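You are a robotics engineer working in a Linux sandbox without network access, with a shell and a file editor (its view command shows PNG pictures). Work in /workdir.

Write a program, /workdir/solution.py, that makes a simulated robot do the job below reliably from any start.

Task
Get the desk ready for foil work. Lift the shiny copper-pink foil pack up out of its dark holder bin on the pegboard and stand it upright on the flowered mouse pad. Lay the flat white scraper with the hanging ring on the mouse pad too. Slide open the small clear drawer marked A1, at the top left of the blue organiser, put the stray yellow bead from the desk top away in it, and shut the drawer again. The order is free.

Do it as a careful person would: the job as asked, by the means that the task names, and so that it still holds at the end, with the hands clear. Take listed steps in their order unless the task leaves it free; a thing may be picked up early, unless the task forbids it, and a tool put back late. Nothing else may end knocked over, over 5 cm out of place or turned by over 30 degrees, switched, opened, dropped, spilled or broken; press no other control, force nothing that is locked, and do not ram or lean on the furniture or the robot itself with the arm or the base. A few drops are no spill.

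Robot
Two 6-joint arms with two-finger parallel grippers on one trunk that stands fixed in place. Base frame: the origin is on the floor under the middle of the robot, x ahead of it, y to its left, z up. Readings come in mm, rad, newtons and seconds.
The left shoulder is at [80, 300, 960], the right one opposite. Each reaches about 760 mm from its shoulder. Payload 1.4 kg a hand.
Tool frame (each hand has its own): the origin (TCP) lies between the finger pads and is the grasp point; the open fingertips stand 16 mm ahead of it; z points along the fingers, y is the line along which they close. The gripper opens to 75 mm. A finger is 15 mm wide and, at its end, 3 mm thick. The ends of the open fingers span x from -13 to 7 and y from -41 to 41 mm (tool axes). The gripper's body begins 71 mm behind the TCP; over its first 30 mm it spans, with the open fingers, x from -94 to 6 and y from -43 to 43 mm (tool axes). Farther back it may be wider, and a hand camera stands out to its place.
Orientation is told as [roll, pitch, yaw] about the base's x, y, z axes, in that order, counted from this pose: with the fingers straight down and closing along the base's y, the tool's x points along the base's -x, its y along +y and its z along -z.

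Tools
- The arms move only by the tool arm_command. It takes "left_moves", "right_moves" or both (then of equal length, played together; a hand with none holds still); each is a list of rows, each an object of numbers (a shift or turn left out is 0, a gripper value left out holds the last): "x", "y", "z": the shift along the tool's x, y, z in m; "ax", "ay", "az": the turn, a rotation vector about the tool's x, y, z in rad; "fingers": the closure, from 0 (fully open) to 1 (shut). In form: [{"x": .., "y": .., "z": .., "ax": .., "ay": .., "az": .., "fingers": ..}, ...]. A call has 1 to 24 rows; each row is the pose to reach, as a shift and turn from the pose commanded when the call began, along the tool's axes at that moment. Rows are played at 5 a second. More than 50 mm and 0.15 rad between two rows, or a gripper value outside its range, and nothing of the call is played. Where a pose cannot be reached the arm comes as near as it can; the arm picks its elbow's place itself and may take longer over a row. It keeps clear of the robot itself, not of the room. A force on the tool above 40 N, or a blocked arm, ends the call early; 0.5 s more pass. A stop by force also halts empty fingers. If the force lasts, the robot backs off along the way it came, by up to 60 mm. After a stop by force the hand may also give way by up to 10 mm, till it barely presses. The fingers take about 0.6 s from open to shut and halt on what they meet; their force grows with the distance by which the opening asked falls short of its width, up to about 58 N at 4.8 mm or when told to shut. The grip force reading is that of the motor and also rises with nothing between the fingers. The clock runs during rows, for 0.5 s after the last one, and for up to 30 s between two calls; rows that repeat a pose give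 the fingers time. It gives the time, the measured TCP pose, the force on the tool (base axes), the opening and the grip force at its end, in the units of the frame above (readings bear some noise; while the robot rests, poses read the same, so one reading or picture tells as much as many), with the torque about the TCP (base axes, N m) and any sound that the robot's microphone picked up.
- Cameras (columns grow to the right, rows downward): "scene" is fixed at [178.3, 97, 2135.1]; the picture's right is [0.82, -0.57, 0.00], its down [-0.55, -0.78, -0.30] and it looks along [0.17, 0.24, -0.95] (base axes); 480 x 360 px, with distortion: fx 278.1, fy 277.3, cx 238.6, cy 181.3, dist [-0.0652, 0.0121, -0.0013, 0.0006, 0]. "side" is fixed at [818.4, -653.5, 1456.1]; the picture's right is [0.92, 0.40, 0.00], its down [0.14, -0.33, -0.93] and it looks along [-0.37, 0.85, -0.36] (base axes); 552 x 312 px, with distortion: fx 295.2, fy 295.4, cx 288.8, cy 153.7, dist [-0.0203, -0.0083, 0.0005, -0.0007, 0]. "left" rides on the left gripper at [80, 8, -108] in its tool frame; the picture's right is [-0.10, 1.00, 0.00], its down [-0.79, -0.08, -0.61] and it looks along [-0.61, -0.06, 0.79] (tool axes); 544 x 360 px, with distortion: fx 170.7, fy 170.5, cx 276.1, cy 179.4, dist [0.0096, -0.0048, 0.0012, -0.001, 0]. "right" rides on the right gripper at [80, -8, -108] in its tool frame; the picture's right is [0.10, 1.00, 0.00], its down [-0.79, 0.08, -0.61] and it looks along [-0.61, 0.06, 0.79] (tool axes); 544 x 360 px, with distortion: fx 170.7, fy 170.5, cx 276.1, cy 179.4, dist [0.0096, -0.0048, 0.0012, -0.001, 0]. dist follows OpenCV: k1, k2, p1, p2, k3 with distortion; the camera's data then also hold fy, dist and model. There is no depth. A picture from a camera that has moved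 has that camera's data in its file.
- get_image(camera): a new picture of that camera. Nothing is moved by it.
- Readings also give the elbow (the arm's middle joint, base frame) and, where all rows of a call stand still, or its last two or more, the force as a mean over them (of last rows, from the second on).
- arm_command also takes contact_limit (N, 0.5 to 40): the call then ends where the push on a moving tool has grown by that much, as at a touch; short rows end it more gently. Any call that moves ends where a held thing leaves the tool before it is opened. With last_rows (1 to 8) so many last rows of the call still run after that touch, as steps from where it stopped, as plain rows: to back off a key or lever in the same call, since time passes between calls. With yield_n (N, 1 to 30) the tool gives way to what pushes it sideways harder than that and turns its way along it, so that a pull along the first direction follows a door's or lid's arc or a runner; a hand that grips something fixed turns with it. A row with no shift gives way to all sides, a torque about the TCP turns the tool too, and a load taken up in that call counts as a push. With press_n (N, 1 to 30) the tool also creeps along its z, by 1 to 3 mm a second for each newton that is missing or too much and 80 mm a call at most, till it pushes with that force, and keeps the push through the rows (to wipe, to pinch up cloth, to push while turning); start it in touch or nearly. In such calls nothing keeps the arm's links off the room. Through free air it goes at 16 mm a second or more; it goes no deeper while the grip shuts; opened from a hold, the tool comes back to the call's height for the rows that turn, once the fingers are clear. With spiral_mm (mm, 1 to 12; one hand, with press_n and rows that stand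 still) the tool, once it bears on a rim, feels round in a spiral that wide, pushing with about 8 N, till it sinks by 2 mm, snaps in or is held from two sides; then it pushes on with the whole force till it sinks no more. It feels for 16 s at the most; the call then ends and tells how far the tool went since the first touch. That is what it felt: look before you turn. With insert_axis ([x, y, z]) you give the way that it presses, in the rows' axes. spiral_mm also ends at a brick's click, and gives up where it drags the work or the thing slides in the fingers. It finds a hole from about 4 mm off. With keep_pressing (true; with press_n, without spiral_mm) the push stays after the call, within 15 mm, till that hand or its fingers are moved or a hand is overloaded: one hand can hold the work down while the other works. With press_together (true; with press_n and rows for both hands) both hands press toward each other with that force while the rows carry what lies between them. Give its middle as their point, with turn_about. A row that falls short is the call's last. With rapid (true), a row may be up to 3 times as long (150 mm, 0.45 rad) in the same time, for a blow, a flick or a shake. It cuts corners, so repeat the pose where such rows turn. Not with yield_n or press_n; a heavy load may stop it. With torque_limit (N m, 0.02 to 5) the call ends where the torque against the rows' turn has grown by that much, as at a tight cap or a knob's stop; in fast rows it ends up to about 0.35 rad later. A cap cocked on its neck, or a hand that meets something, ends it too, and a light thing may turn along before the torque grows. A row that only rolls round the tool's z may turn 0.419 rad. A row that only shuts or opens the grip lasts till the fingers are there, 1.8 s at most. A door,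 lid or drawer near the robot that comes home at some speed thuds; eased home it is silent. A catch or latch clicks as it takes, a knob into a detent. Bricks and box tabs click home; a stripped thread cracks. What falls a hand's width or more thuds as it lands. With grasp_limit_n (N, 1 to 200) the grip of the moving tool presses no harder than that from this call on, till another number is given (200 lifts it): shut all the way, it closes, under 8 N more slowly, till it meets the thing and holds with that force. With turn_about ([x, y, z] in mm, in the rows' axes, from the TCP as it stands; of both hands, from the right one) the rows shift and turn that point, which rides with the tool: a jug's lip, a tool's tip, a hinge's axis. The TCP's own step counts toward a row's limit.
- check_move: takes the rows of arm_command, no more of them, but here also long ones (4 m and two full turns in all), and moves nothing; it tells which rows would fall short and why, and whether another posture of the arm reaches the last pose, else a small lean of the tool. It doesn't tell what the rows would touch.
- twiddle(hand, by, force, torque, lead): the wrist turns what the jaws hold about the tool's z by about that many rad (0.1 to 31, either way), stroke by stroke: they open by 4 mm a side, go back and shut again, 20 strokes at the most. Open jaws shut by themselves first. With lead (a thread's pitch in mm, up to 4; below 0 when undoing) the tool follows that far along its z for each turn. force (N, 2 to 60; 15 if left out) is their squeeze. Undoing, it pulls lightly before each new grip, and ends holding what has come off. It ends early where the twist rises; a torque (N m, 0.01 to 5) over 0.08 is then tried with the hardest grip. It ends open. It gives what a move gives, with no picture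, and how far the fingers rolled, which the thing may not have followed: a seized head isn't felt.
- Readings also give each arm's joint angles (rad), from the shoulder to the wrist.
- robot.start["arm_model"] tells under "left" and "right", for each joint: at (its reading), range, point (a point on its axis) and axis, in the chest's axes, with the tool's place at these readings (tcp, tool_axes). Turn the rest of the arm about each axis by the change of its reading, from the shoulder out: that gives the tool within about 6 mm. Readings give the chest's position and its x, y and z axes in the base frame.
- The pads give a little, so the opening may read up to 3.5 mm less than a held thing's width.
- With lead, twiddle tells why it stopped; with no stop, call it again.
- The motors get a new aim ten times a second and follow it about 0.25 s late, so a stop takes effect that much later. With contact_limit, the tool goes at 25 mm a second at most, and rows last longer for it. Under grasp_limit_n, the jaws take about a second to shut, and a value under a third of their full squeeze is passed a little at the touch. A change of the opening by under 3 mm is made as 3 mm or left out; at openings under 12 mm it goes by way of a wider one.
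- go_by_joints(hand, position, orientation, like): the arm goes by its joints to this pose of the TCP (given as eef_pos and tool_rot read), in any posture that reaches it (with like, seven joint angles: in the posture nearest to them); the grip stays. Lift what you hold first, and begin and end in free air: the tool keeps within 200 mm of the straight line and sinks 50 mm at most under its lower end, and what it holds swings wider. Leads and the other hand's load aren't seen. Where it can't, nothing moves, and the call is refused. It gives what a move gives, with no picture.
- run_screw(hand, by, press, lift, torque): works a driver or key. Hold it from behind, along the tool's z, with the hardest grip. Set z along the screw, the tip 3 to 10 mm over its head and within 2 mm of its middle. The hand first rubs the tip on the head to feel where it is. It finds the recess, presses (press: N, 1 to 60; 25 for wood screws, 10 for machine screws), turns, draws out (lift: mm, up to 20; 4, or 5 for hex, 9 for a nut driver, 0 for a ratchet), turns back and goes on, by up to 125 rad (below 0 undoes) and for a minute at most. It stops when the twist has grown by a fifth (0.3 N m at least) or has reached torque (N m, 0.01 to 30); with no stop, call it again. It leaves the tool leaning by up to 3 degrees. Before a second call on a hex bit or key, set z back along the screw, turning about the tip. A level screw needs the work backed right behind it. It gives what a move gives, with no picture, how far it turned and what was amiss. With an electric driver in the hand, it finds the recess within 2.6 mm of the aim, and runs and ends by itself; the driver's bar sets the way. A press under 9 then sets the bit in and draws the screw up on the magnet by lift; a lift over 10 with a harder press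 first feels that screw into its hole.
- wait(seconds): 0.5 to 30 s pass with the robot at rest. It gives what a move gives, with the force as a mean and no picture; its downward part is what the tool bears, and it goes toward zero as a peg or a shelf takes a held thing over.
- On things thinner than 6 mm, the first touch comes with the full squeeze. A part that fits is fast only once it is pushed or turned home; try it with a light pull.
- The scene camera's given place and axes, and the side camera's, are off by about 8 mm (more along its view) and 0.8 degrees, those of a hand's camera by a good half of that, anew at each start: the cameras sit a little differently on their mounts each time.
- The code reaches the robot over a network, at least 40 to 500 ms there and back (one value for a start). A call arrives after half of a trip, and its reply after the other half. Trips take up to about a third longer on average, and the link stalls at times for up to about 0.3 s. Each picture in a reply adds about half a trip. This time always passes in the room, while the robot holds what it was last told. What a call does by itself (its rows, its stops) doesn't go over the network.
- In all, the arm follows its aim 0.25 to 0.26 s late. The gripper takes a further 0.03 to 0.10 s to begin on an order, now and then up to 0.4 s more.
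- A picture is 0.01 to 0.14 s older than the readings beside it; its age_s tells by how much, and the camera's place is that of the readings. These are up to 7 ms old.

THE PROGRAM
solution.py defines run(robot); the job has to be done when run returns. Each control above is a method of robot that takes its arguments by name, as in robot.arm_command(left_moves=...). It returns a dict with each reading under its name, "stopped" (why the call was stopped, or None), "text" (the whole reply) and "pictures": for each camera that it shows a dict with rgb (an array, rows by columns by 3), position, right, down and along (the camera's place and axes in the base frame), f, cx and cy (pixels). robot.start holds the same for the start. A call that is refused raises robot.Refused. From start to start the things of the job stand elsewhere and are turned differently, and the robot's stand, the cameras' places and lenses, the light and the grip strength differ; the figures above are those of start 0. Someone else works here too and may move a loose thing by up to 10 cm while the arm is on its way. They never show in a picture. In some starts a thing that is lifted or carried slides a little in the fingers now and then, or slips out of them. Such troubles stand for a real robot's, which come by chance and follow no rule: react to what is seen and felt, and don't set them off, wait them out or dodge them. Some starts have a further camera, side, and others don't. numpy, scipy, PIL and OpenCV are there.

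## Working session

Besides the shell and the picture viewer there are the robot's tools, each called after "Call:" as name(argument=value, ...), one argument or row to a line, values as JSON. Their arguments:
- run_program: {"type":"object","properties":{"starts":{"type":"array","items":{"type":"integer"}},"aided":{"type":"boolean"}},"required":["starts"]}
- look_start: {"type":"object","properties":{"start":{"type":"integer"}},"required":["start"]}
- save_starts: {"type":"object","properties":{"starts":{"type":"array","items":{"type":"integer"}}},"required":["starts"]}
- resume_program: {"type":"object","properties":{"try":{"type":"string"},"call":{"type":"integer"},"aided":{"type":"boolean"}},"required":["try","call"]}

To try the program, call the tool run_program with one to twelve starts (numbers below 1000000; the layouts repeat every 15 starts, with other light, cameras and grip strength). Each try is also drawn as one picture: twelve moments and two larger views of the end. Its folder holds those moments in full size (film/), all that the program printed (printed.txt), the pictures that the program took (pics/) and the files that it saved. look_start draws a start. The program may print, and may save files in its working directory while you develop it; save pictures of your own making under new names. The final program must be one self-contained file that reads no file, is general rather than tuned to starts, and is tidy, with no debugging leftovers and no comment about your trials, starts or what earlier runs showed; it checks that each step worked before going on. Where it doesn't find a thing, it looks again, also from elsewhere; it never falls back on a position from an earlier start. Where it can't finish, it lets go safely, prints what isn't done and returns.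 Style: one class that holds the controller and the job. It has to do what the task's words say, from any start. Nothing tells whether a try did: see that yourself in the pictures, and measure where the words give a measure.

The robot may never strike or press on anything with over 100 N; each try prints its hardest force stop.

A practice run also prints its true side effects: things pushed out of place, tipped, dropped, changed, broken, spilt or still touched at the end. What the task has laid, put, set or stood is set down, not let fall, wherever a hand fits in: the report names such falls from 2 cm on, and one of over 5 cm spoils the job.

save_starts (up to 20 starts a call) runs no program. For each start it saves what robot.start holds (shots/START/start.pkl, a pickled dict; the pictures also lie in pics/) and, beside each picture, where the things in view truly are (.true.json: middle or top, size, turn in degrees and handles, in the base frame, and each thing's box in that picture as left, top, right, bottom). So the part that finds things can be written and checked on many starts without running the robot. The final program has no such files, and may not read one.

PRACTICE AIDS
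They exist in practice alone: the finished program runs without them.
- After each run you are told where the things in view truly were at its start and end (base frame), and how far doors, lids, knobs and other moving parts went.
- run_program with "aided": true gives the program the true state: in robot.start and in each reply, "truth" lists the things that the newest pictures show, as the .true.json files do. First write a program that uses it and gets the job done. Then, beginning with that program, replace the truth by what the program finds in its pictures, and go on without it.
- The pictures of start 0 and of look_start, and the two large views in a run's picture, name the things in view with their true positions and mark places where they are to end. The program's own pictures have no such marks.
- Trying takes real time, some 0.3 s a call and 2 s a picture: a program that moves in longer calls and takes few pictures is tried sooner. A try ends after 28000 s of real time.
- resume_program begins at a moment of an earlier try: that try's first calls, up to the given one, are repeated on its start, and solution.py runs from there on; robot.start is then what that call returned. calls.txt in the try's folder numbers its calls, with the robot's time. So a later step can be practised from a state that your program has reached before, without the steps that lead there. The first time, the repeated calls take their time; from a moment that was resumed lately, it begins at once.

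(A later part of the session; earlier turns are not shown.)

```bash
cd /workdir && cat -n src/w_job.py | sed -n 1,420p
```

```text
     1	
     2	
     3	# Drawer A1 in the organiser's frame, and how high the top of its row lies over the desk.
     4	TAB, TAB_WIDTH, TAB_LENGTH = np.array([37.75, -1.0, -32.5]), 21.0, 16.0
     5	DRAWER_FLOOR, DRAWER_PULL, ORGANISER_HEIGHT = -44.0, 90.0, 206.0
     6	# Also in the organiser's frame: where the plotter's side of the desk begins, and a bare spot to rest things on.
     7	PLOTTER_SIDE, SPARE_SPOT = np.array([-310.0, 0, -40]), np.array([-90.0, -240, 0])
     8	# Half sizes, and the squeeze in newtons for small hard things and for the foil.
     9	BEAD, SCRAPER = np.array([BEAD_RADIUS, BEAD_RADIUS, BEAD_HEIGHT / 2]), np.array([SCRAPER_HALF, RING_RADIUS, 4.0])
    10	FIRM_GRIP, LIGHT_GRIP = 25, 12
    11	SCRAPER_GRIP = 20.0
    12	FULL_OPENING = 75.0
    13	FINGERS_DOWN = np.diag([-1.0, 1, -1])
    14	
    15	
    16	def hand(position, yaw, pitch, roll=0.0):
    17	    """A tool pose whose fingers lean from straight down by pitch toward the heading yaw (degrees)."""
    18	    spin = Rotation.from_euler("ZY", [yaw, -pitch], degrees=True).as_matrix()
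    19	    return frame(position, spin @ FINGERS_DOWN @ turn(np.radians(roll) * UP))
    20	
    21	
    22	def yaw_of(direction):
    23	    return np.degrees(np.arctan2(direction[1], direction[0]))
    24	
    25	
    26	def angles_of(pose):
    27	    """The yaw and pitch of a hand whose fingers close along a level line."""
    28	    ahead = np.cross(pose[:3, 1], UP)
    29	    return yaw_of(ahead), np.degrees(np.arctan2(pose[:3, 2] @ ahead, -pose[2, 2]))
    30	
    31	
    32	def shifted(pose, shift):
    33	    return frame(pose[:3, 3] + shift, pose[:3, :3])
    34	
    35	
    36	def line(start, end, step):
    37	    """Poses from after the start up to the end, at most step mm and a like turn apart."""
    38	    change = difference(end, start)
    39	    count = int(max(np.linalg.norm(change[:3]) / step, np.linalg.norm(change[3:]) / min(0.12, step / 150))) + 1
    40	    return [nudged(start, change * (k + 1) / count) for k in range(count)]
    41	
    42	
    43	def hand_points(opening):
    44	    """Points on the outside of the fingers, the gripper's body and the hand camera (tool frame)."""
    45	    finger = [(7, 0, 16), (7, 3, 16), (-4, 0, 16), (-4, 3, 16), (-15, 5, 4), (7, 7, -9), (-31, 10, -17), (7, 17, -34)]
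    46	    finger = np.array(finger, float) + [0, opening / 2, 0]
    47	    body = [(x, y, z) for x in (6, -44, -94) for y in (-50, 0, 50) for z in (-68, -105)]
    48	    wrist = [(x, y, z) for x in (-5, -85) for y in (-40, 40) for z in (-150, -200)]
    49	    camera = [(x, y, z) for x, z in ((98, -94), (112, -113), (64, -122)) for y in (-15, 31)]
    50	    return np.vstack([finger, finger * [1, -1, 1], body, wrist, camera])
    51	
    52	
    53	def gap_to_box(points, pose, low, high):
    54	    local = carry(inverse(pose), points)
    55	    beyond = np.maximum(np.asarray(low) - local, local - np.asarray(high))
    56	    return np.min(np.linalg.norm(np.maximum(beyond, 0), axis=1) + np.minimum(beyond.max(1), 0))
    57	
    58	
    59	def require(condition, trouble):
    60	    if not condition:
    61	        raise RuntimeError(trouble)
    62	
    63	
    64	class FoilDesk:
    65	    """Controls the left arm and does the job with it; the right arm stays where it is."""
    66	
    67	    def __init__(self, robot):
    68	        start = robot.start
    69	        self.robot = robot
    70	        self.chain = make_chain(start["arm_model"]["left"], np.array(start["chest position"]))
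    71	        self.shoulder = self.chain.points[0]
    72	        self.right_hand = level_frame(start["right_eef_pos"], 0.0)
    73	        self.offsets = np.zeros(6)
    74	        self.read(start)
    75	        self.aim, self.aim_known = self.reading, False
    76	        self.nominal = self.mount = inverse(self.reading) @ make_view(start["pictures"]["left"]).pose
    77	        self.sightings = []
    78	        self.organiser = self.desk = self.pad = self.bead = self.scraper = self.pack = self.load = None
    79	        self.drawer_out, self.shut_mark, self.pack_shelved = 0.0, None, True
    80	
    81	    # Moving
    82	
    83	    def read(self, reply):
    84	        axes = Rotation.from_euler("xyz", reply["left_tool_rot"]).as_matrix() @ FINGERS_DOWN
    85	        self.joints = np.array(reply["left_joint angles"])[JOINTS]
    86	        self.opening = reply["left_width"]
    87	        self.take_reading(frame(reply["left_eef_pos"], axes))
    88	
    89	    def take_reading(self, pose):
    90	        self.reading = pose
    91	        self.joints = solve(self.chain, pose, self.joints, margin=-0.1)[0]
    92	
    93	    @property
    94	    def tool(self):
    95	        """Where the tool truly is, as far as the calibration tells."""
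    96	        return forward(self.chain, self.joints + self.offsets)
    97	
    98	    def as_read(self, pose):
    99	        return forward(self.chain, solve(self.chain, pose, self.joints, self.offsets)[0])
   100	
   101	    def reachable(self, *poses):
   102	        joints = self.chain.rest
   103	        for pose in poses:
   104	            joints, miss = solve(self.chain, pose, joints, self.offsets)
   105	            if miss > 1:
   106	                return False
   107	        return True
   108	
   109	    def radial(self, point):
   110	        """The heading from the shoulder to a point, in degrees."""
   111	        return yaw_of(point - self.shoulder)
   112	
   113	    def rows(self, aims, opening=None):
   114	        rows = []
   115	        for aim in aims:
   116	            step = inverse(self.aim) @ aim
   117	            values = np.r_[step[:3, 3] / 1000, turn_of(step[:3, :3])]
   118	            rows.append(dict(zip(("x", "y", "z", "ax", "ay", "az"), values.tolist())))
   119	            if opening is not None:
   120	                rows[-1]["fingers"] = float(np.clip(1 - opening / FULL_OPENING, 0, 1))
   121	        return rows
   122	
   123	    def playable(self, poses):
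   124	        """Whether the robot itself sees nothing against this path."""
   125	        aims = [self.as_read(pose) for pose in poses[::-(len(poses) // 20 + 1)][::-1]]
   126	        return "every row is in reach" in self.robot.check_move(left_moves=self.rows(aims))["text"]
   127	
   128	    def play(self, aims, opening=None, **options):
   129	        """Sends poses in the motors' own terms, and watches that the arm gets through them with its load."""
   130	        for first in range(0, len(aims), 24):
   131	            batch = aims[first:first + 24]
   132	            reply = self.robot.arm_command(left_moves=self.rows(batch, opening), **options)
   133	            self.read(reply)
   134	            stopped = reply["stopped"] or "out of reach" in reply["text"]
   135	            self.aim = self.reading if stopped else batch[-1]
   136	            self.aim_known &= not stopped
   137	            if self.load is not None and not self.holds(self.load.width):
   138	                name, self.load = self.load.name, None
   139	                raise RuntimeError(f"the {name} slipped out of the fingers")
   140	            require(not stopped, "the arm was stopped on its way")
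   141	
   142	    def renew_aim(self):
   143	        """Rows count from the commanded pose, which a stop leaves unknown; this commands a known one in free air."""
   144	        if not self.aim_known:
   145	            angles = Rotation.from_matrix(self.reading[:3, :3] @ FINGERS_DOWN).as_euler("xyz")
   146	            self.aim = self.reading
   147	            self.read(self.robot.go_by_joints(hand="left", position=self.aim[:3, 3].tolist(), orientation=angles.tolist(),
   148	                                              like=np.insert(self.joints, 2, 0).tolist()))
   149	            self.aim_known = True
   150	
   151	    def go(self, *poses, step=30.0, keep_lead=False, **options):
   152	        """Goes through the poses in straight lines."""
   153	        aims, lead = [self.aim], difference(self.aim, self.reading) * keep_lead
   154	        for pose in poses:
   155	            aims += line(aims[-1], self.within_reach(nudged(self.as_read(pose), lead)), step)
   156	        self.play(aims[1:] + aims[-1:], **options)
   157	
   158	    def settle(self, goal, tolerance=2.0, most=15.0):
   159	        """Leads the command beyond the goal until the soft joints have brought the tool there."""
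   160	        wanted = self.as_read(goal)
   161	        for _ in range(10):
   162	            error = difference(wanted, self.reading)
   163	            size = np.linalg.norm(error[:3])
   164	            if size < tolerance:
   165	                return
   166	            lead = difference(self.aim, wanted) + error * np.repeat([max(0.8, 2.5 / size), 0.4], 3)
   167	            lead[:3] *= min(1, most / np.linalg.norm(lead[:3]))
   168	            lead[3:] = np.clip(lead[3:], -0.025, 0.025)
   169	            self.play(line(self.aim, self.within_reach(nudged(wanted, lead)), 20.0))
   170	
   171	    def within_reach(self, aim):
   172	        return forward(self.chain, solve(self.chain, aim, self.joints)[0])
   173	
   174	    def feel(self, goal, way, slack, pace=3.0, firm=9.0, most=24.0, steer=0.4):
   175	        """Creeps along the way until the tool stalls; gives how far short of the goal, or infinity without a stall.
   176	
   177	        Within slack of the goal the command has to be firm mm ahead for that, and farther off most mm."""
   178	        wanted, gaps = self.as_read(goal), []
   179	        for _ in range(70):
   180	            error = difference(wanted, self.reading)
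   181	            gaps.append(error[:3] @ way)
   182	            lead = difference(self.aim, self.reading)[:3] @ way
   183	            stalled = len(gaps) > 3 and gaps[-4] - gaps[-1] < 0.8 * pace
   184	            if lead > most or (stalled and gaps[-1] < slack and lead > firm):
   185	                return gaps[-1]
   186	            if gaps[-1] < -slack:
   187	                break
   188	            gain = steer if len(gaps) == 1 or gaps[-2] - gaps[-1] > 1 else 0
   189	            aside = np.clip(gain * (error[:3] - gaps[-1] * way), -2, 2)
   190	            stride = np.clip((gaps[-1] - slack) / 3, pace, 9)
   191	            step = np.r_[stride * way + aside, gain * error[3:] / 2]
   192	            self.play(line(self.aim, self.within_reach(nudged(self.aim, step)), stride / 2))
   193	        return np.inf
   194	
   195	    def ease_off(self, rise):
   196	        """Takes the downward push off what the tool rests on, and lifts it by a little."""
   197	        height = self.reading[2, 3] + rise
   198	        self.play(line(self.aim, shifted(self.aim, (self.reading[2, 3] - self.aim[2, 3] - 3) * UP), 6.0))
   199	        for _ in range(10 if rise else 0):
   200	            if self.reading[2, 3] < height:
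   201	                self.play([shifted(self.aim, 2 * UP)])
   202	
   203	    def fingers(self, opening, force=200):
   204	        self.play([self.aim] * 4, opening=opening, grasp_limit_n=force)
   205	
   206	    def holds(self, width):
   207	        return width - 5 < self.opening < width + 4
   208	
   209	    def release(self, room):
   210	        """Opens the fingers by so much; gives the pose in which the load was left."""
   211	        load, self.load = self.load, None
   212	        self.fingers(min(self.opening + room, FULL_OPENING))
   213	        return self.tool @ load.pose
   214	
   215	    def retreat(self):
   216	        """Backs out of wherever a step was broken off."""
   217	        if self.load is None:
   218	            self.fingers(min(self.opening + 14, FULL_OPENING))
   219	        tool = self.tool
   220	        self.go(shifted(tool, 50 * (UP if self.load else -tool[:3, 2])), step=10.0)
   221	        self.renew_aim()
   222	
   223	    def clearance(self, pose, opening):
   224	        """How far the hand and its load stay from the back of the desk, what stands before it, and the robot."""
   225	        points = hand_points(opening)
   226	        if self.load is not None:
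   227	            points = np.vstack([points, carry(self.load.pose, self.load.corners)])
   228	        points = carry(pose, points)
   229	        base = frame(self.shoulder, np.eye(3))
   230	        gaps = [-TAB_LENGTH - carry(inverse(self.organiser), points)[:, 1].max(),
   231	                gap_to_box(points, self.organiser, PLOTTER_SIDE - 900, PLOTTER_SIDE),
   232	                gap_to_box(points, base, (-300, -900, -900), (80, 200, -40)),
   233	                gap_to_box(points, base, (-300, -65, -900), (65, 65, 145)),
   234	                gap_to_box(points, self.right_hand, (-300, -55, -16), (100, 55, 400))]
   235	        if self.drawer_out > 3:
   236	            low = (0, -self.drawer_out - TAB_LENGTH, -CELL[1])
   237	            gaps.append(gap_to_box(points, self.organiser, low, (CELL[0], 0, 0)))
   238	        if self.pack is not None:
   239	            gaps.append(gap_to_box(points, self.pack, -PACK, PACK) - 25)
   240	        return min(gaps)
   241	
   242	    def route(self, goal, *further):
   243	        """The shortest of a few ways to the goal that stays in reach and clear of things; None without one."""
   244	        if not self.reachable(goal, *further) or self.clearance(goal, self.opening) < 0:
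   245	            return None
   246	        start, back = self.tool, -self.organiser[:3, 1]
   247	        least = min(25, *(self.clearance(pose, self.opening) - 4 for pose in (start, goal)))
   248	        ways = [[goal]]
   249	        for away, rise in ((0, 50), (50, 0), (50, 50), (0, 120), (100, 0), (100, 80), (50, 150), (160, 40), (0, 200)):
   250	            first, last = (shifted(pose, away * back + rise * UP) for pose in (start, goal))
   251	            ways += [[first, goal], [last, goal], [first, last, goal]]
   252	        for way in ways:
   253	            poses = [p for a, b in zip([start] + way, way) for p in line(a, b, 20.0)]
   254	            if (min(self.clearance(p, self.opening) for p in poses) >= least and self.reachable(*poses[::-3])
   255	                    and self.playable(poses + list(further))):
   256	                return way
   257	        return None
   258	
   259	    def travel(self, goal, **options):
   260	        way = self.route(goal)
   261	        require(way is not None, "there is no free way for the arm")
   262	        self.go(*way, **options)
   263	
   264	    # Seeing
   265	
   266	    def look(self):
   267	        view = make_view(self.robot.get_image(camera="left")["pictures"]["left"])
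   268	        self.take_reading(view.pose @ inverse(self.nominal))
   269	        view.pose = self.tool @ self.mount
   270	        view.hidden = hand_mask(view, self.mount, self.opening)
   271	        return view
   272	
   273	    def sight_organiser(self, view):
   274	        """Corrects the organiser's place as seen from here; gives the camera's pose in its frame, or None."""
   275	        guess = inverse(self.organiser) @ view.pose
   276	        camera = fit_organiser(view, guess)
   277	        if camera is None:
   278	            camera = find_organiser(view)
   279	        if camera is None or np.linalg.norm(camera[:3, 3] - guess[:3, 3]) > 25:
   280	            return None
   281	        tab = carry(view.pose @ inverse(camera), TAB)
   282	        self.organiser = shifted(self.organiser, tab - carry(self.organiser, TAB))
   283	        return camera
   284	
   285	    def fit_calibration(self):
   286	        """Fits the joint offsets to the sightings that agree with each other; gives their number."""
   287	        places = [carry(forward(self.chain, q) @ self.mount @ inverse(c), TAB) for q, c in self.sightings]
   288	        middle = min(places, key=lambda place: np.linalg.norm(np.array(places) - place, axis=1).sum())
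   289	        agreed = [s for s, place in zip(self.sightings, places) if np.linalg.norm(place - middle) < 42]
   290	        self.offsets, self.organiser = fit_offsets(self.chain, self.mount, agreed)
   291	        self.desk = self.organiser[2, 3] - ORGANISER_HEIGHT
   292	        return len(agreed)
   293	
   294	    def calibrate(self):
   295	        """Finds the organiser, and learns from several views of its grid how the readings differ from the truth."""
   296	        views = []
   297	
   298	        def take_view():
   299	            views.append(self.look())
   300	            camera = find_organiser(views[-1])
   301	            if camera is not None:
   302	                self.sightings.append((self.joints, camera))
   303	
   304	        self.renew_aim()
   305	        for place, yaw, pitch in (((260, -70, 80), 10, 45), ((220, -130, 60), 0, 55), ((250, -40, 120), -20, 50),
   306	                                  ((250, -100, 110), 35, 55), ((210, -200, 50), -10, 60)):
   307	            pose = hand(self.shoulder + place, yaw, pitch)
   308	            if self.playable(line(self.tool, pose, 30.0)):
   309	                self.go(pose, opening=FULL_OPENING)
   310	                take_view()
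   311	            if len(self.sightings) >= 2:
   312	                break
   313	        require(self.sightings, "the blue organiser isn't in sight")
   314	        self.fit_calibration()
   315	        for place, yaw, pitch, roll in (((110, -190, -10), 65, 35, 0), ((150, -150, -50), 50, 50, 0),
   316	                                        ((60, -140, -40), 75, 80, 0), ((60, -140, -40), 75, 75, -75),
   317	                                        ((20, -170, -20), 95, 65, 45), ((38, -160, -10), 90, 45, 0)):
   318	            way = self.route(self.organiser @ hand(place, yaw, pitch, roll))
   319	            if way is not None:
   320	                self.go(*way)
   321	                take_view()
   322	        mount = fit_mount(views, self.nominal)
   323	        self.mount = self.nominal if mount is None else mount
   324	        require(self.fit_calibration() >= 3, "the blue organiser wasn't seen well enough")
   325	
   326	    def desk_views(self):
   327	        """Poses from which the camera looks over the desk before the robot."""
   328	        below = np.r_[self.shoulder[:2], self.desk]
   329	        for yaw, reach, height, pitch in ((-15, 250, 240, 20), (-45, 330, 220, 30), (10, 220, 190, 10),
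   330	                                          (-60, 430, 200, 35), (-30, 400, 180, 25), (35, 250, 220, 15),
   331	                                          (-50, 260, 200, 0)):
   332	            yield hand(below + reach * heading(np.radians(yaw)) + height * UP, yaw, pitch)
   333	
   334	    def view_of(self, point):
   335	        """A pose that shows the desk around a point."""
   336	        yaw, above = self.radial(point), np.r_[point[:2], self.desk + (170 if self.pack is None else 220)]
   337	        poses = [hand(above - back * heading(np.radians(yaw)), yaw, pitch) for back, pitch in (
   338	            (90, 25), (120, 25), (150, 25), (30, 10), (0, 0), (-40, 0), (190, 30), (230, 30), (280, 35))]
   339	        return next((p for p in poses if self.reachable(p) and self.clearance(p, self.opening) > 25), poses[0])
   340	
   341	    def search(self, finder, poses):
   342	        """What the finder makes of the first view that shows its thing; None if none does."""
   343	        for pose in poses:
   344	            way = self.route(pose)
   345	            if way is not None:
   346	                self.go(*way)
   347	                found = finder(self.look())
   348	                if found is not None:
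   349	                    return found
   350	        return None
   351	
   352	    def search_desk(self, finder, last_seen):
   353	        poses = [] if last_seen is None else [self.view_of(last_seen[:3, 3])]
   354	        return self.search(finder, poses + list(self.desk_views()))
   355	
   356	    def locate(self, name, finder, last_seen):
   357	        found = self.search_desk(finder, last_seen)
   358	        require(found is not None, f"the {name} isn't in sight")
   359	        return found
   360	
   361	    def spot_ahead(self, view):
   362	        """The point of the desk that the part of the picture before the fingers is centred on."""
   363	        return on_level(view, view.pose, [(view.lens[0, 2], view.lens[1, 2] - 30)], self.desk)[0]
   364	
   365	    def see_pad(self, view):
   366	        return find_pad(view, self.spot_ahead(view), self.desk)
   367	
   368	    def see_bead(self, view):
   369	        middle = find_bead(view, self.desk)
   370	        return None if middle is None else level_frame(middle, 0.0)
   371	
   372	    def see_scraper(self, view):
   373	        half = min(340, 60 + 0.9 * (view.pose[2, 3] - self.desk))
   374	        return find_scraper(view, self.spot_ahead(view), half, self.desk)
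   375	
   376	    def see_pack(self, view):
   377	        pad = self.see_pad(view)
   378	        return find_loose_pack(view, self.spot_ahead(view), self.desk, self.pad if pad is None else pad)
   379	
   380	    def locate_pad(self):
   381	        self.pad = self.locate("mouse pad", self.see_pad, self.pad)
   382	
   383	    def survey(self):
   384	        self.travel(next(self.desk_views()))
   385	        view = self.look()
   386	        self.pad, self.bead, self.scraper = self.see_pad(view), self.see_bead(view), self.see_scraper(view)
   387	
   388	    def room_on_pad(self, points):
   389	        """How far inside the pad's outline the points lie."""
   390	        return np.min(PAD - np.abs(carry(inverse(self.pad), points)[:, :2]))
   391	
   392	    # Picking things off the desk
   393	
   394	    def at_desk(self, point, yaw, pitch):
   395	        """The pose with the fingertips on the desk and their pads about that point."""
   396	        pose = hand(np.zeros(3), yaw, pitch)
   397	        pad, lowest = carry(pose, (1, 0, 10)), carry(pose, hand_points(0)[:4])[:, 2].min()
   398	        return shifted(pose, np.array([point[0] - pad[0], point[1] - pad[1], self.desk - lowest]))
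   399	
   400	    def free_grasp(self, grasps, opening, others):
   401	        """The first of the grasps that is in reach and leaves room for the hand."""
   402	        for grasp in grasps:
   403	            above, points = shifted(grasp, 50 * UP), carry(grasp, hand_points(opening))
   404	            if (min(self.clearance(pose, opening) for pose in (grasp, above)) > 14
   405	                    and all(gap_to_box(points, pose, -half, half) > 6 for pose, half in others if pose is not None)
   406	                    and self.route(above, shifted(grasp, -15 * UP)) is not None):
   407	                return grasp
   408	        raise RuntimeError("there is no room to grasp")
   409	
   410	    def hover(self, name, thing, finder, choose, opening, height=50):
   411	        """Goes above a thing until it is seen there as it was last; gives its pose."""
   412	        self.fingers(FULL_OPENING)
   413	        for _ in range(5):
   414	            self.travel(shifted(choose(thing, opening), height * UP))
   415	            last, thing = thing, finder(self.look())
   416	            if thing is None:
   417	                thing = self.locate(name, finder, last)
   418	            elif np.linalg.norm(thing[:3, 3] - last[:3, 3]) < 12:
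   419	                return thing
   420	        raise RuntimeError(f"the {name} isn't where it was seen")
```

```bash
cd /workdir && cat -n src/w_job.py | sed -n 420,770p
```

```text
   420	        raise RuntimeError(f"the {name} isn't where it was seen")
   421	
   422	    def pick(self, name, thing, finder, choose, width, half, rise):
   423	        """Grasps a low thing with the fingertips that high over the desk, and lifts it."""
   424	        opening = width + 26
   425	        thing = self.hover(name, thing, finder, choose, opening)
   426	        grasp = choose(thing, opening)
   427	        self.travel(shifted(grasp, 26 * UP), opening=opening)
   428	        self.settle(shifted(grasp, 26 * UP), 3)
   429	        require(self.feel(grasp, -UP, 10) < 10, f"the fingers didn't reach the desk beside the {name}")
   430	        self.desk += self.tool[2, 3] - grasp[2, 3]
   431	        seen = finder(self.look())
   432	        thing = thing if seen is None else seen
   433	        grasp = self.at_desk(thing[:3, 3], *angles_of(grasp))
   434	        require(np.linalg.norm(difference(grasp, self.tool)[:3]) < 14, f"the {name} isn't between the fingers")
   435	        self.settle(shifted(grasp, UP), 3)
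   436	        self.ease_off(rise)
   437	        self.grip(name, thing, half, width, FIRM_GRIP)
   438	        self.go(shifted(self.tool, 50 * UP), step=12.0)
   439	
   440	    def grip(self, name, thing, half, width, force):
   441	        held = inverse(self.tool) @ thing
   442	        held[1, 3] = 0
   443	        self.fingers(0, force)
   444	        require(self.holds(width), f"the fingers missed the {name}")
   445	        corners = (2 * np.array(list(np.ndindex(2, 2, 2))) - 1) * half
   446	        self.load = SimpleNamespace(name=name, width=width, pose=held, corners=corners, taken=self.tool)
   447	
   448	    def set_down(self, place):
   449	        """Lowers the load until it bears, wherever it has slid to in the fingers, and lets go; gives its pose."""
   450	        self.travel(shifted(place, 55 * UP))
   451	        self.settle(shifted(place, 50 * UP), 6)
   452	        gap = self.feel(place, -UP, 12, firm=13.0)
   453	        require(gap < 42, f"the {self.load.name} didn't come to rest")
   454	        self.play([shifted(self.aim, 8 * UP)])
   455	        return shifted(self.release(26), -gap * UP)
   456	
   457	    def back_away(self):
   458	        """Takes the open fingers away from what they have set down."""
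   459	        tool = self.tool
   460	        away = unit(0.5 * UP - tool[:3, 2])
   461	        self.go(shifted(tool, 40 * away), shifted(tool, 105 * away), step=8.0)
   462	
   463	    def set_aside(self):
   464	        """Rests the load, the way up that it was found, on a bare spot of the desk close to the robot."""
   465	        point = np.r_[carry(self.organiser, SPARE_SPOT)[:2], self.desk]
   466	        pose = hand(np.zeros(3), self.radial(point), angles_of(self.load.taken)[1])
   467	        corners = carry(pose @ self.load.pose, self.load.corners)
   468	        thing = self.set_down(shifted(pose, point - np.r_[corners.mean(0)[:2], corners[:, 2].min()]))
   469	        self.back_away()
   470	        return thing
   471	
   472	    # The drawer and the bead
   473	
   474	    def at_tab(self, depth):
   475	        """The pose with the fingertips that far from the drawer's front, on both sides of its tab."""
   476	        pose = hand(np.zeros(3), 90, 65)
   477	        tips = TAB + [0, -self.drawer_out - depth, -2]
   478	        return self.organiser @ shifted(pose, tips - carry(pose, (0, 0, 16)))
   479	
   480	    def inspect_drawer(self):
   481	        """Looks down on the drawer and measures by its marking how far it stands out; gives the view."""
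   482	        for place, pitch in (((38, -58, 45), 40), ((38, -75, 35), 45), ((60, -70, 60), 35)):
   483	            self.travel(self.organiser @ hand(place, 90, pitch))
   484	            view = self.look()
   485	            camera = self.sight_organiser(view)
   486	            mark = None if camera is None else drawer_travel(view, camera)
   487	            if mark is not None:
   488	                if self.shut_mark is None:
   489	                    self.shut_mark = np.clip(mark, -1, 1)
   490	                self.drawer_out = mark - self.shut_mark
   491	                return view
   492	        raise RuntimeError("the marking A1 isn't in sight")
   493	
   494	    def take_tab(self):
   495	        self.travel(self.at_tab(55), opening=44)
   496	        self.sight_organiser(self.look())
   497	        self.go(self.at_tab(22), step=12.0)
   498	        self.settle(self.at_tab(22))
   499	        self.sight_organiser(self.look())
   500	        self.go(self.at_tab(7), step=4.0, keep_lead=True)
   501	        self.settle(self.at_tab(4))
   502	        self.fingers(0)
   503	        require(self.holds(TAB_WIDTH), "the fingers missed the drawer's tab")
   504	
   505	    def leave_tab(self):
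   506	        self.fingers(44)
   507	        self.go(shifted(self.tool, -45 * self.organiser[:3, 1]), step=10.0)
   508	        self.inspect_drawer()
   509	
   510	    def open_drawer(self):
   511	        self.inspect_drawer()
   512	        if self.drawer_out < DRAWER_PULL - 15:
   513	            self.take_tab()
   514	            goal = shifted(self.tool, (self.drawer_out - DRAWER_PULL) * self.organiser[:3, 1])
   515	            self.drawer_out = DRAWER_PULL
   516	            self.go(goal, step=6.0)
   517	            self.settle(goal, 5, 40)
   518	            self.leave_tab()
   519	        require(self.drawer_out >= DRAWER_PULL - 15, "the drawer didn't open far enough")
   520	
   521	    def shut_drawer(self):
   522	        self.inspect_drawer()
   523	        if self.drawer_out > 0.8:
   524	            self.take_tab()
   525	            inward = self.organiser[:3, 1]
   526	            self.feel(shifted(self.tool, self.drawer_out * inward), inward, 2.2, pace=1.5, most=45, steer=0)
   527	            self.leave_tab()
   528	        require(self.drawer_out < 1.3, "the drawer isn't shut")
   529	
   530	    def bead_in_drawer(self, view):
   531	        middle = find_bead(view, self.organiser[2, 3] + DRAWER_FLOOR)
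   532	        low, high = (0, -self.drawer_out, -CELL[1]), (CELL[0], 20, 0)
   533	        return middle is not None and gap_to_box([middle], self.organiser, low, high) < 0
   534	
   535	    def bead_grasp(self, bead, opening):
   536	        point = bead[:3, 3]
   537	        yaw = self.radial(point)
   538	        grasps = [self.at_desk(point, yaw + swing, pitch)
   539	                  for pitch in (15, 30, 40, 0) for swing in (0, -25, 25, -50, 50, -75, 75, -100, 100)]
   540	        return self.free_grasp(grasps, opening, [(self.scraper, SCRAPER)])
   541	
   542	    def over_floor(self, height):
   543	        """The pose that holds the bead so high over the floor of the open drawer."""
   544	        pose = hand(np.zeros(3), 90, 40)
   545	        middle = np.array([TAB[0], -0.38 * self.drawer_out, DRAWER_FLOOR + BEAD_RADIUS + 1 + height])
   546	        return self.organiser @ shifted(pose, middle - carry(pose, self.load.pose[:3, 3]))
   547	
   548	    def put_bead_in_drawer(self):
   549	        if self.load is None:
   550	            if self.bead is None and self.bead_in_drawer(self.inspect_drawer()):
   551	                return
   552	            bead, self.bead = self.locate("bead", self.see_bead, self.bead), None
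   553	            self.pick("bead", bead, self.see_bead, self.bead_grasp, 2 * BEAD_RADIUS, BEAD, 2.5)
   554	        self.inspect_drawer()
   555	        require(self.drawer_out > DRAWER_PULL - 20, "the drawer isn't open")
   556	        self.go(self.over_floor(80), self.over_floor(48), step=12.0)
   557	        self.settle(self.over_floor(48))
   558	        self.go(self.over_floor(16), step=5.0, keep_lead=True)
   559	        self.settle(self.over_floor(5))
   560	        require(np.linalg.norm(difference(self.over_floor(5), self.tool)[:3]) < 9, "the bead didn't get into the drawer")
   561	        clear = shifted(self.over_floor(80), -10 * self.organiser[:3, 1])
   562	        self.release(9)
   563	        self.go(clear, step=8.0)
   564	        if not self.bead_in_drawer(self.inspect_drawer()):
   565	            self.bead = self.search_desk(self.see_bead, None)
   566	            require(self.bead is None, "the bead fell beside the drawer")
   567	
   568	    # The scraper
   569	
   570	    def scraper_places(self, held, margin):
   571	        """Tool poses that lay the scraper on the pad with so much reach to spare, the best first."""
   572	        places = []
   573	        for x, y, angles in ((-72, 0, (90, 270)), (72, 0, (90, 270)), (0, -45, (0, 180)), (0, 45, (0, 180)),
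   574	                             (-40, -45, (0, 180)), (40, 45, (0, 180)), (40, -45, (0, 180)), (-40, 45, (0, 180))):
   575	            for angle in angles:
   576	                for swing in (0, -20, 20):
   577	                    pose = self.pad @ level_frame((x, y, 4), np.radians(angle + swing)) @ inverse(held)
   578	                    askew = abs((angles_of(pose)[0] - self.radial(pose[:3, 3]) + 180) % 360 - 180)
   579	                    places.append((askew + 2 * abs(swing) + 50 * bool(x * y), pose))
   580	        for _, pose in sorted(places, key=lambda place: place[0]):
   581	            farther = shifted(pose, margin * heading(np.radians(self.radial(pose[:3, 3]))) - 15 * UP)
   582	            if self.clearance(pose, 50) > 20 and self.reachable(farther, shifted(pose, 50 * UP)):
   583	                yield pose
   584	
   585	    def scraper_grasp(self, scraper, opening):
   586	        point, yaw = carry(scraper, (-2, 0, 0)), yaw_of(scraper[:3, 0])
   587	        yaws = sorted((yaw, yaw + 180), key=lambda a: -np.cos(np.radians(a - self.radial(point))))
   588	        grasps = ((self.at_desk(point, a, pitch), margin)
   589	                  for margin in (35, 15) for a in yaws for pitch in (25, 33, 40, 45, 10))
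   590	        grasps = (g for g, margin in grasps if next(self.scraper_places(inverse(g) @ scraper, margin), None) is not None)
   591	        return self.free_grasp(grasps, opening, [(self.bead, BEAD)])
   592	
   593	    def scraper_on_pad(self):
   594	        self.locate_pad()
   595	        self.scraper = self.locate("scraper", self.see_scraper, self.scraper)
   596	        return self.room_on_pad(carry(self.scraper, [(-SCRAPER_HALF, 0, 0), (SCRAPER_HALF, 0, 0)])) > 10
   597	
   598	    def lay_scraper(self):
   599	        if self.load is None:
   600	            if self.scraper_on_pad():
   601	                return
   602	            self.pick("scraper", self.scraper, self.see_scraper, self.scraper_grasp, SCRAPER_GRIP, SCRAPER, 0)
   603	        self.locate_pad()
   604	        places = self.scraper_places(self.load.pose, 0)
   605	        place = next((p for p in places if self.route(shifted(p, 55 * UP), p) is not None), None)
   606	        if place is None:
   607	            self.scraper = self.set_aside()
   608	            raise RuntimeError("the mouse pad is out of reach with this grasp")
   609	        self.scraper = self.set_down(place)
   610	        self.go(shifted(self.tool, 55 * UP), step=12.0)
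   611	        require(self.scraper_on_pad(), "the scraper doesn't lie on the mouse pad")
   612	
   613	    # The foil pack
   614	
   615	    def pegboard_views(self):
   616	        for yaw, rise in ((35, 290), (60, 290), (10, 290), (45, 200), (45, 370), (85, 290)):
   617	            yield hand(self.shoulder + 210 * heading(np.radians(yaw)) + rise * UP, yaw + 5, 85)
   618	
   619	    @staticmethod
   620	    def at_pack(pack, pitch, back=0.0):
   621	        """The pose that holds the upright pack as low as leaves the camera above its foot, or stands back from it."""
   622	        lowest = carry(hand(np.zeros(3), 0, pitch), hand_points(0))[:, 2].min()
   623	        height = max(PACK[2] - 36, 11 - PACK[2] - lowest)
   624	        return hand(carry(pack, (0, -3 - back, height)), yaw_of(pack[:3, 1]), pitch)
   625	
   626	    @staticmethod
   627	    def way_out(pack, grasp):
   628	        """Poses that lean the pack away from the ledge above it, lift it over the bin's rim and bring it forward."""
   629	        poses = []
   630	        for rise, lean, forward_by in ((4, 3, 1), (24, 6, 3), (48, 10, 5), (72, 15, 8), (74, 15, 45), (70, 6, 105)):
   631	            foot = frame((0, -PACK[1] - forward_by, rise - PACK[2]), turn([np.radians(lean), 0, 0]))
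   632	            poses.append(pack @ shifted(foot, foot[:3, :3] @ [0, PACK[1], PACK[2]]) @ inverse(pack) @ grasp)
   633	        return poses
   634	
   635	    def take_shelved_pack(self, pack):
   636	        for back in (150, 90, 45):
   637	            self.go(self.at_pack(pack, 85, back), step=20.0)
   638	            pack = find_shelved_pack(self.look())
   639	            require(pack is not None, "the foil pack was lost from sight")
   640	        for pitch in range(70, 90, 2):
   641	            way = self.way_out(pack, self.at_pack(pack, pitch))
   642	            if self.reachable(self.at_pack(pack, pitch, -14), *(shifted(pose, 18 * UP) for pose in way)):
   643	                break
   644	        self.go(self.at_pack(pack, pitch, 40), step=10.0)
   645	        self.settle(self.at_pack(pack, pitch, 40), 2, 22)
   646	        self.go(self.at_pack(pack, pitch, 8), step=5.0, keep_lead=True)
   647	        self.settle(self.at_pack(pack, pitch), 2, 22)
   648	        self.grip("foil pack", pack, PACK, 2 * PACK[0], LIGHT_GRIP)
   649	        self.go(*way[:4], step=5.0, keep_lead=True)
   650	        self.settle(way[3], 3, 26)
   651	        self.go(*way[4:], step=8.0, keep_lead=True)
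   652	        self.pack_shelved = False
   653	        self.go(hand(self.shoulder + 300 * heading(np.radians(15)) + 280 * UP, 15, pitch))
   654	        swing = pack_swing(self.look(), self.tool @ self.load.pose, self.tool[:3, 3])
   655	        self.load.pose = pivoted(self.load.pose, np.zeros(3), max(swing - np.clip(swing, -0.05, 0.05), -0.12))
   656	
   657	    def pack_grasp(self, pack, opening):
   658	        """A standing pack is taken by its top; a lying one by its far end if that is in reach, else by its middle."""
   659	        if pack[2, 2] > 0.7:
   660	            grasps = [hand(carry(pack, (0, 0, PACK[2] - 30)), yaw_of(pack[:3, 0]) + swing, pitch)
   661	                      for pitch in (40, 55, 15) for swing in (0, 180, 90, 270)]
   662	        else:
   663	            rise = (2 * np.abs(pack[2, :3]) @ PACK - 21) * UP
   664	            grasps = [shifted(self.at_desk(carry(pack, (0, 0, sign * end)), yaw_of(sign * pack[:3, 2]), pitch), rise)
   665	                      for end, pitch in ((36, -15), (38, -10), (0, 15), (0, 30), (-15, 45)) for sign in (1, -1)]
   666	        return self.free_grasp(grasps, opening, [(self.scraper, SCRAPER)])
   667	
   668	    def take_loose_pack(self):
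   669	        pack, self.pack = self.pack, None
   670	        pack = self.hover("foil pack", pack, self.see_pack, self.pack_grasp, FULL_OPENING, 75)
   671	        grasp = self.pack_grasp(pack, FULL_OPENING)
   672	        yaw, pitch = angles_of(grasp)
   673	        if pack[:3, 2] @ heading(np.radians(yaw)) < -0.7:
   674	            pack = pack @ np.diag([1, -1, -1, 1])
   675	        self.travel(shifted(grasp, 55 * UP))
   676	        self.settle(shifted(grasp, 55 * UP))
   677	        self.go(shifted(grasp, 8 * UP), step=5.0, keep_lead=True)
   678	        self.settle(grasp, 3)
   679	        self.grip("foil pack", pack, PACK, 2 * PACK[np.abs(grasp[:3, 1] @ pack[:3, :3]).argmax()], LIGHT_GRIP)
   680	        self.go(shifted(grasp, 30 * UP), hand(grasp[:3, 3] + 150 * UP, yaw, max(pitch, 30)), step=12.0)
   681	
   682	    def pack_place(self):
   683	        """The tool pose that stands the pack on the pad with the most room around it."""
   684	        yaw, best = angles_of(inverse(self.load.pose))[0], None
   685	        for x, y, swing in np.ndindex(7, 5, 5):
   686	            point = carry(self.pad, (25.0 * x - 75, 22.0 * y - 44, PACK[2]))
   687	            pack = level_frame(point, np.radians(self.radial(point) - yaw + 20 * (swing - 2)))
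   688	            pose, corners = pack @ inverse(self.load.pose), carry(pack, PACK_CORNERS)
   689	            room = min(self.room_on_pad(corners), self.clearance(pose, FULL_OPENING))
   690	            if self.scraper is not None:
   691	                room = min(room, gap_to_box(corners, self.scraper, -SCRAPER, SCRAPER),
   692	                           gap_to_box(carry(pose, hand_points(60)), self.scraper, -SCRAPER, SCRAPER) + 15)
   693	            score = min(room, 50) - 3 * abs(swing - 2)
   694	            if (room > 5 and (best is None or score > best[0])
   695	                    and self.reachable(shifted(pose, -25 * UP), shifted(pose, 55 * UP))):
   696	                best = score, pose
   697	        require(best is not None, "no free part of the mouse pad is in reach")
   698	        return best[1]
   699	
   700	    def pack_on_pad(self):
   701	        self.locate_pad()
   702	        return self.pack[2, 2] > 0.9 and self.room_on_pad(carry(self.pack, PACK_CORNERS)) > 0
   703	
   704	    def stand_pack(self):
   705	        if self.load is None:
   706	            self.fingers(FULL_OPENING)
   707	            self.locate_pad()
   708	            shelved = self.search(find_shelved_pack, self.pegboard_views()) if self.pack_shelved else None
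   709	            if shelved is not None:
   710	                self.take_shelved_pack(shelved)
   711	            else:
   712	                self.pack = self.locate("foil pack", self.see_pack, self.pack)
   713	                if self.pack_on_pad():
   714	                    return
   715	                self.take_loose_pack()
   716	        if self.load.pose[2, 2] > 0:
   717	            self.pack = self.set_aside()
   718	            self.take_loose_pack()
   719	        require(self.load.pose[2, 2] < 0, "the foil pack can't be stood up with this grasp")
   720	        pack = self.set_down(self.pack_place())
   721	        self.back_away()
   722	        self.pack = level_frame(pack[:3, 3], np.arctan2(pack[1, 0], pack[0, 0]))
   723	        seen = fit_pack(self.look(), self.pack, np.array([10, 10, 6, 0.02, 0.02, 0.1]))
   724	        require(seen is not None, "the foil pack isn't seen standing")
   725	        require(self.pack_on_pad(), "the foil pack stands beside the mouse pad")
   726	
   727	    # The job
   728	
   729	    def tried(self, step):
   730	        try:
   731	            step()
   732	        except (RuntimeError, ValueError, cv2.error, self.robot.Refused) as trouble:
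   733	            print(f"{step.__name__}: {trouble}")
   734	            return False
   735	        return True
   736	
   737	    def attempt(self, step, tries=5):
   738	        """Does a step, backing out and beginning it anew when it goes wrong; True if it worked."""
   739	        if self.load is not None:
   740	            return False
   741	        for _ in range(tries):
   742	            if self.tried(step):
   743	                return True
   744	            self.tried(self.retreat)
   745	        if self.load is not None:
   746	            self.tried(self.set_aside)
   747	        return False
   748	
   749	    def withdraw(self):
   750	        self.travel(next(self.desk_views()))
   751	
   752	    def run(self):
   753	        if not self.attempt(self.calibrate, 3):
   754	            print("Not done: the whole job, as the organiser wasn't found.")
   755	            return
   756	        self.attempt(self.survey)
   757	        bead = self.attempt(self.open_drawer) and self.attempt(self.put_bead_in_drawer)
   758	        drawer = self.attempt(self.shut_drawer)
   759	        self.attempt(self.lay_scraper)
   760	        pack = self.attempt(self.stand_pack)
   761	        scraper = self.attempt(self.lay_scraper, 2)
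   762	        self.attempt(self.withdraw, 2)
   763	        parts = {"the bead in drawer A1": bead, "drawer A1 shut": drawer,
   764	                 "the scraper on the mouse pad": scraper, "the foil pack upright on the mouse pad": pack}
   765	        missing = [part for part, done in parts.items() if not done]
   766	        print(f"Not done: {', '.join(missing)}." if missing else "The desk is ready.")
   767	
   768	
   769	def run(robot):
   770	    FoilDesk(robot).run()
```

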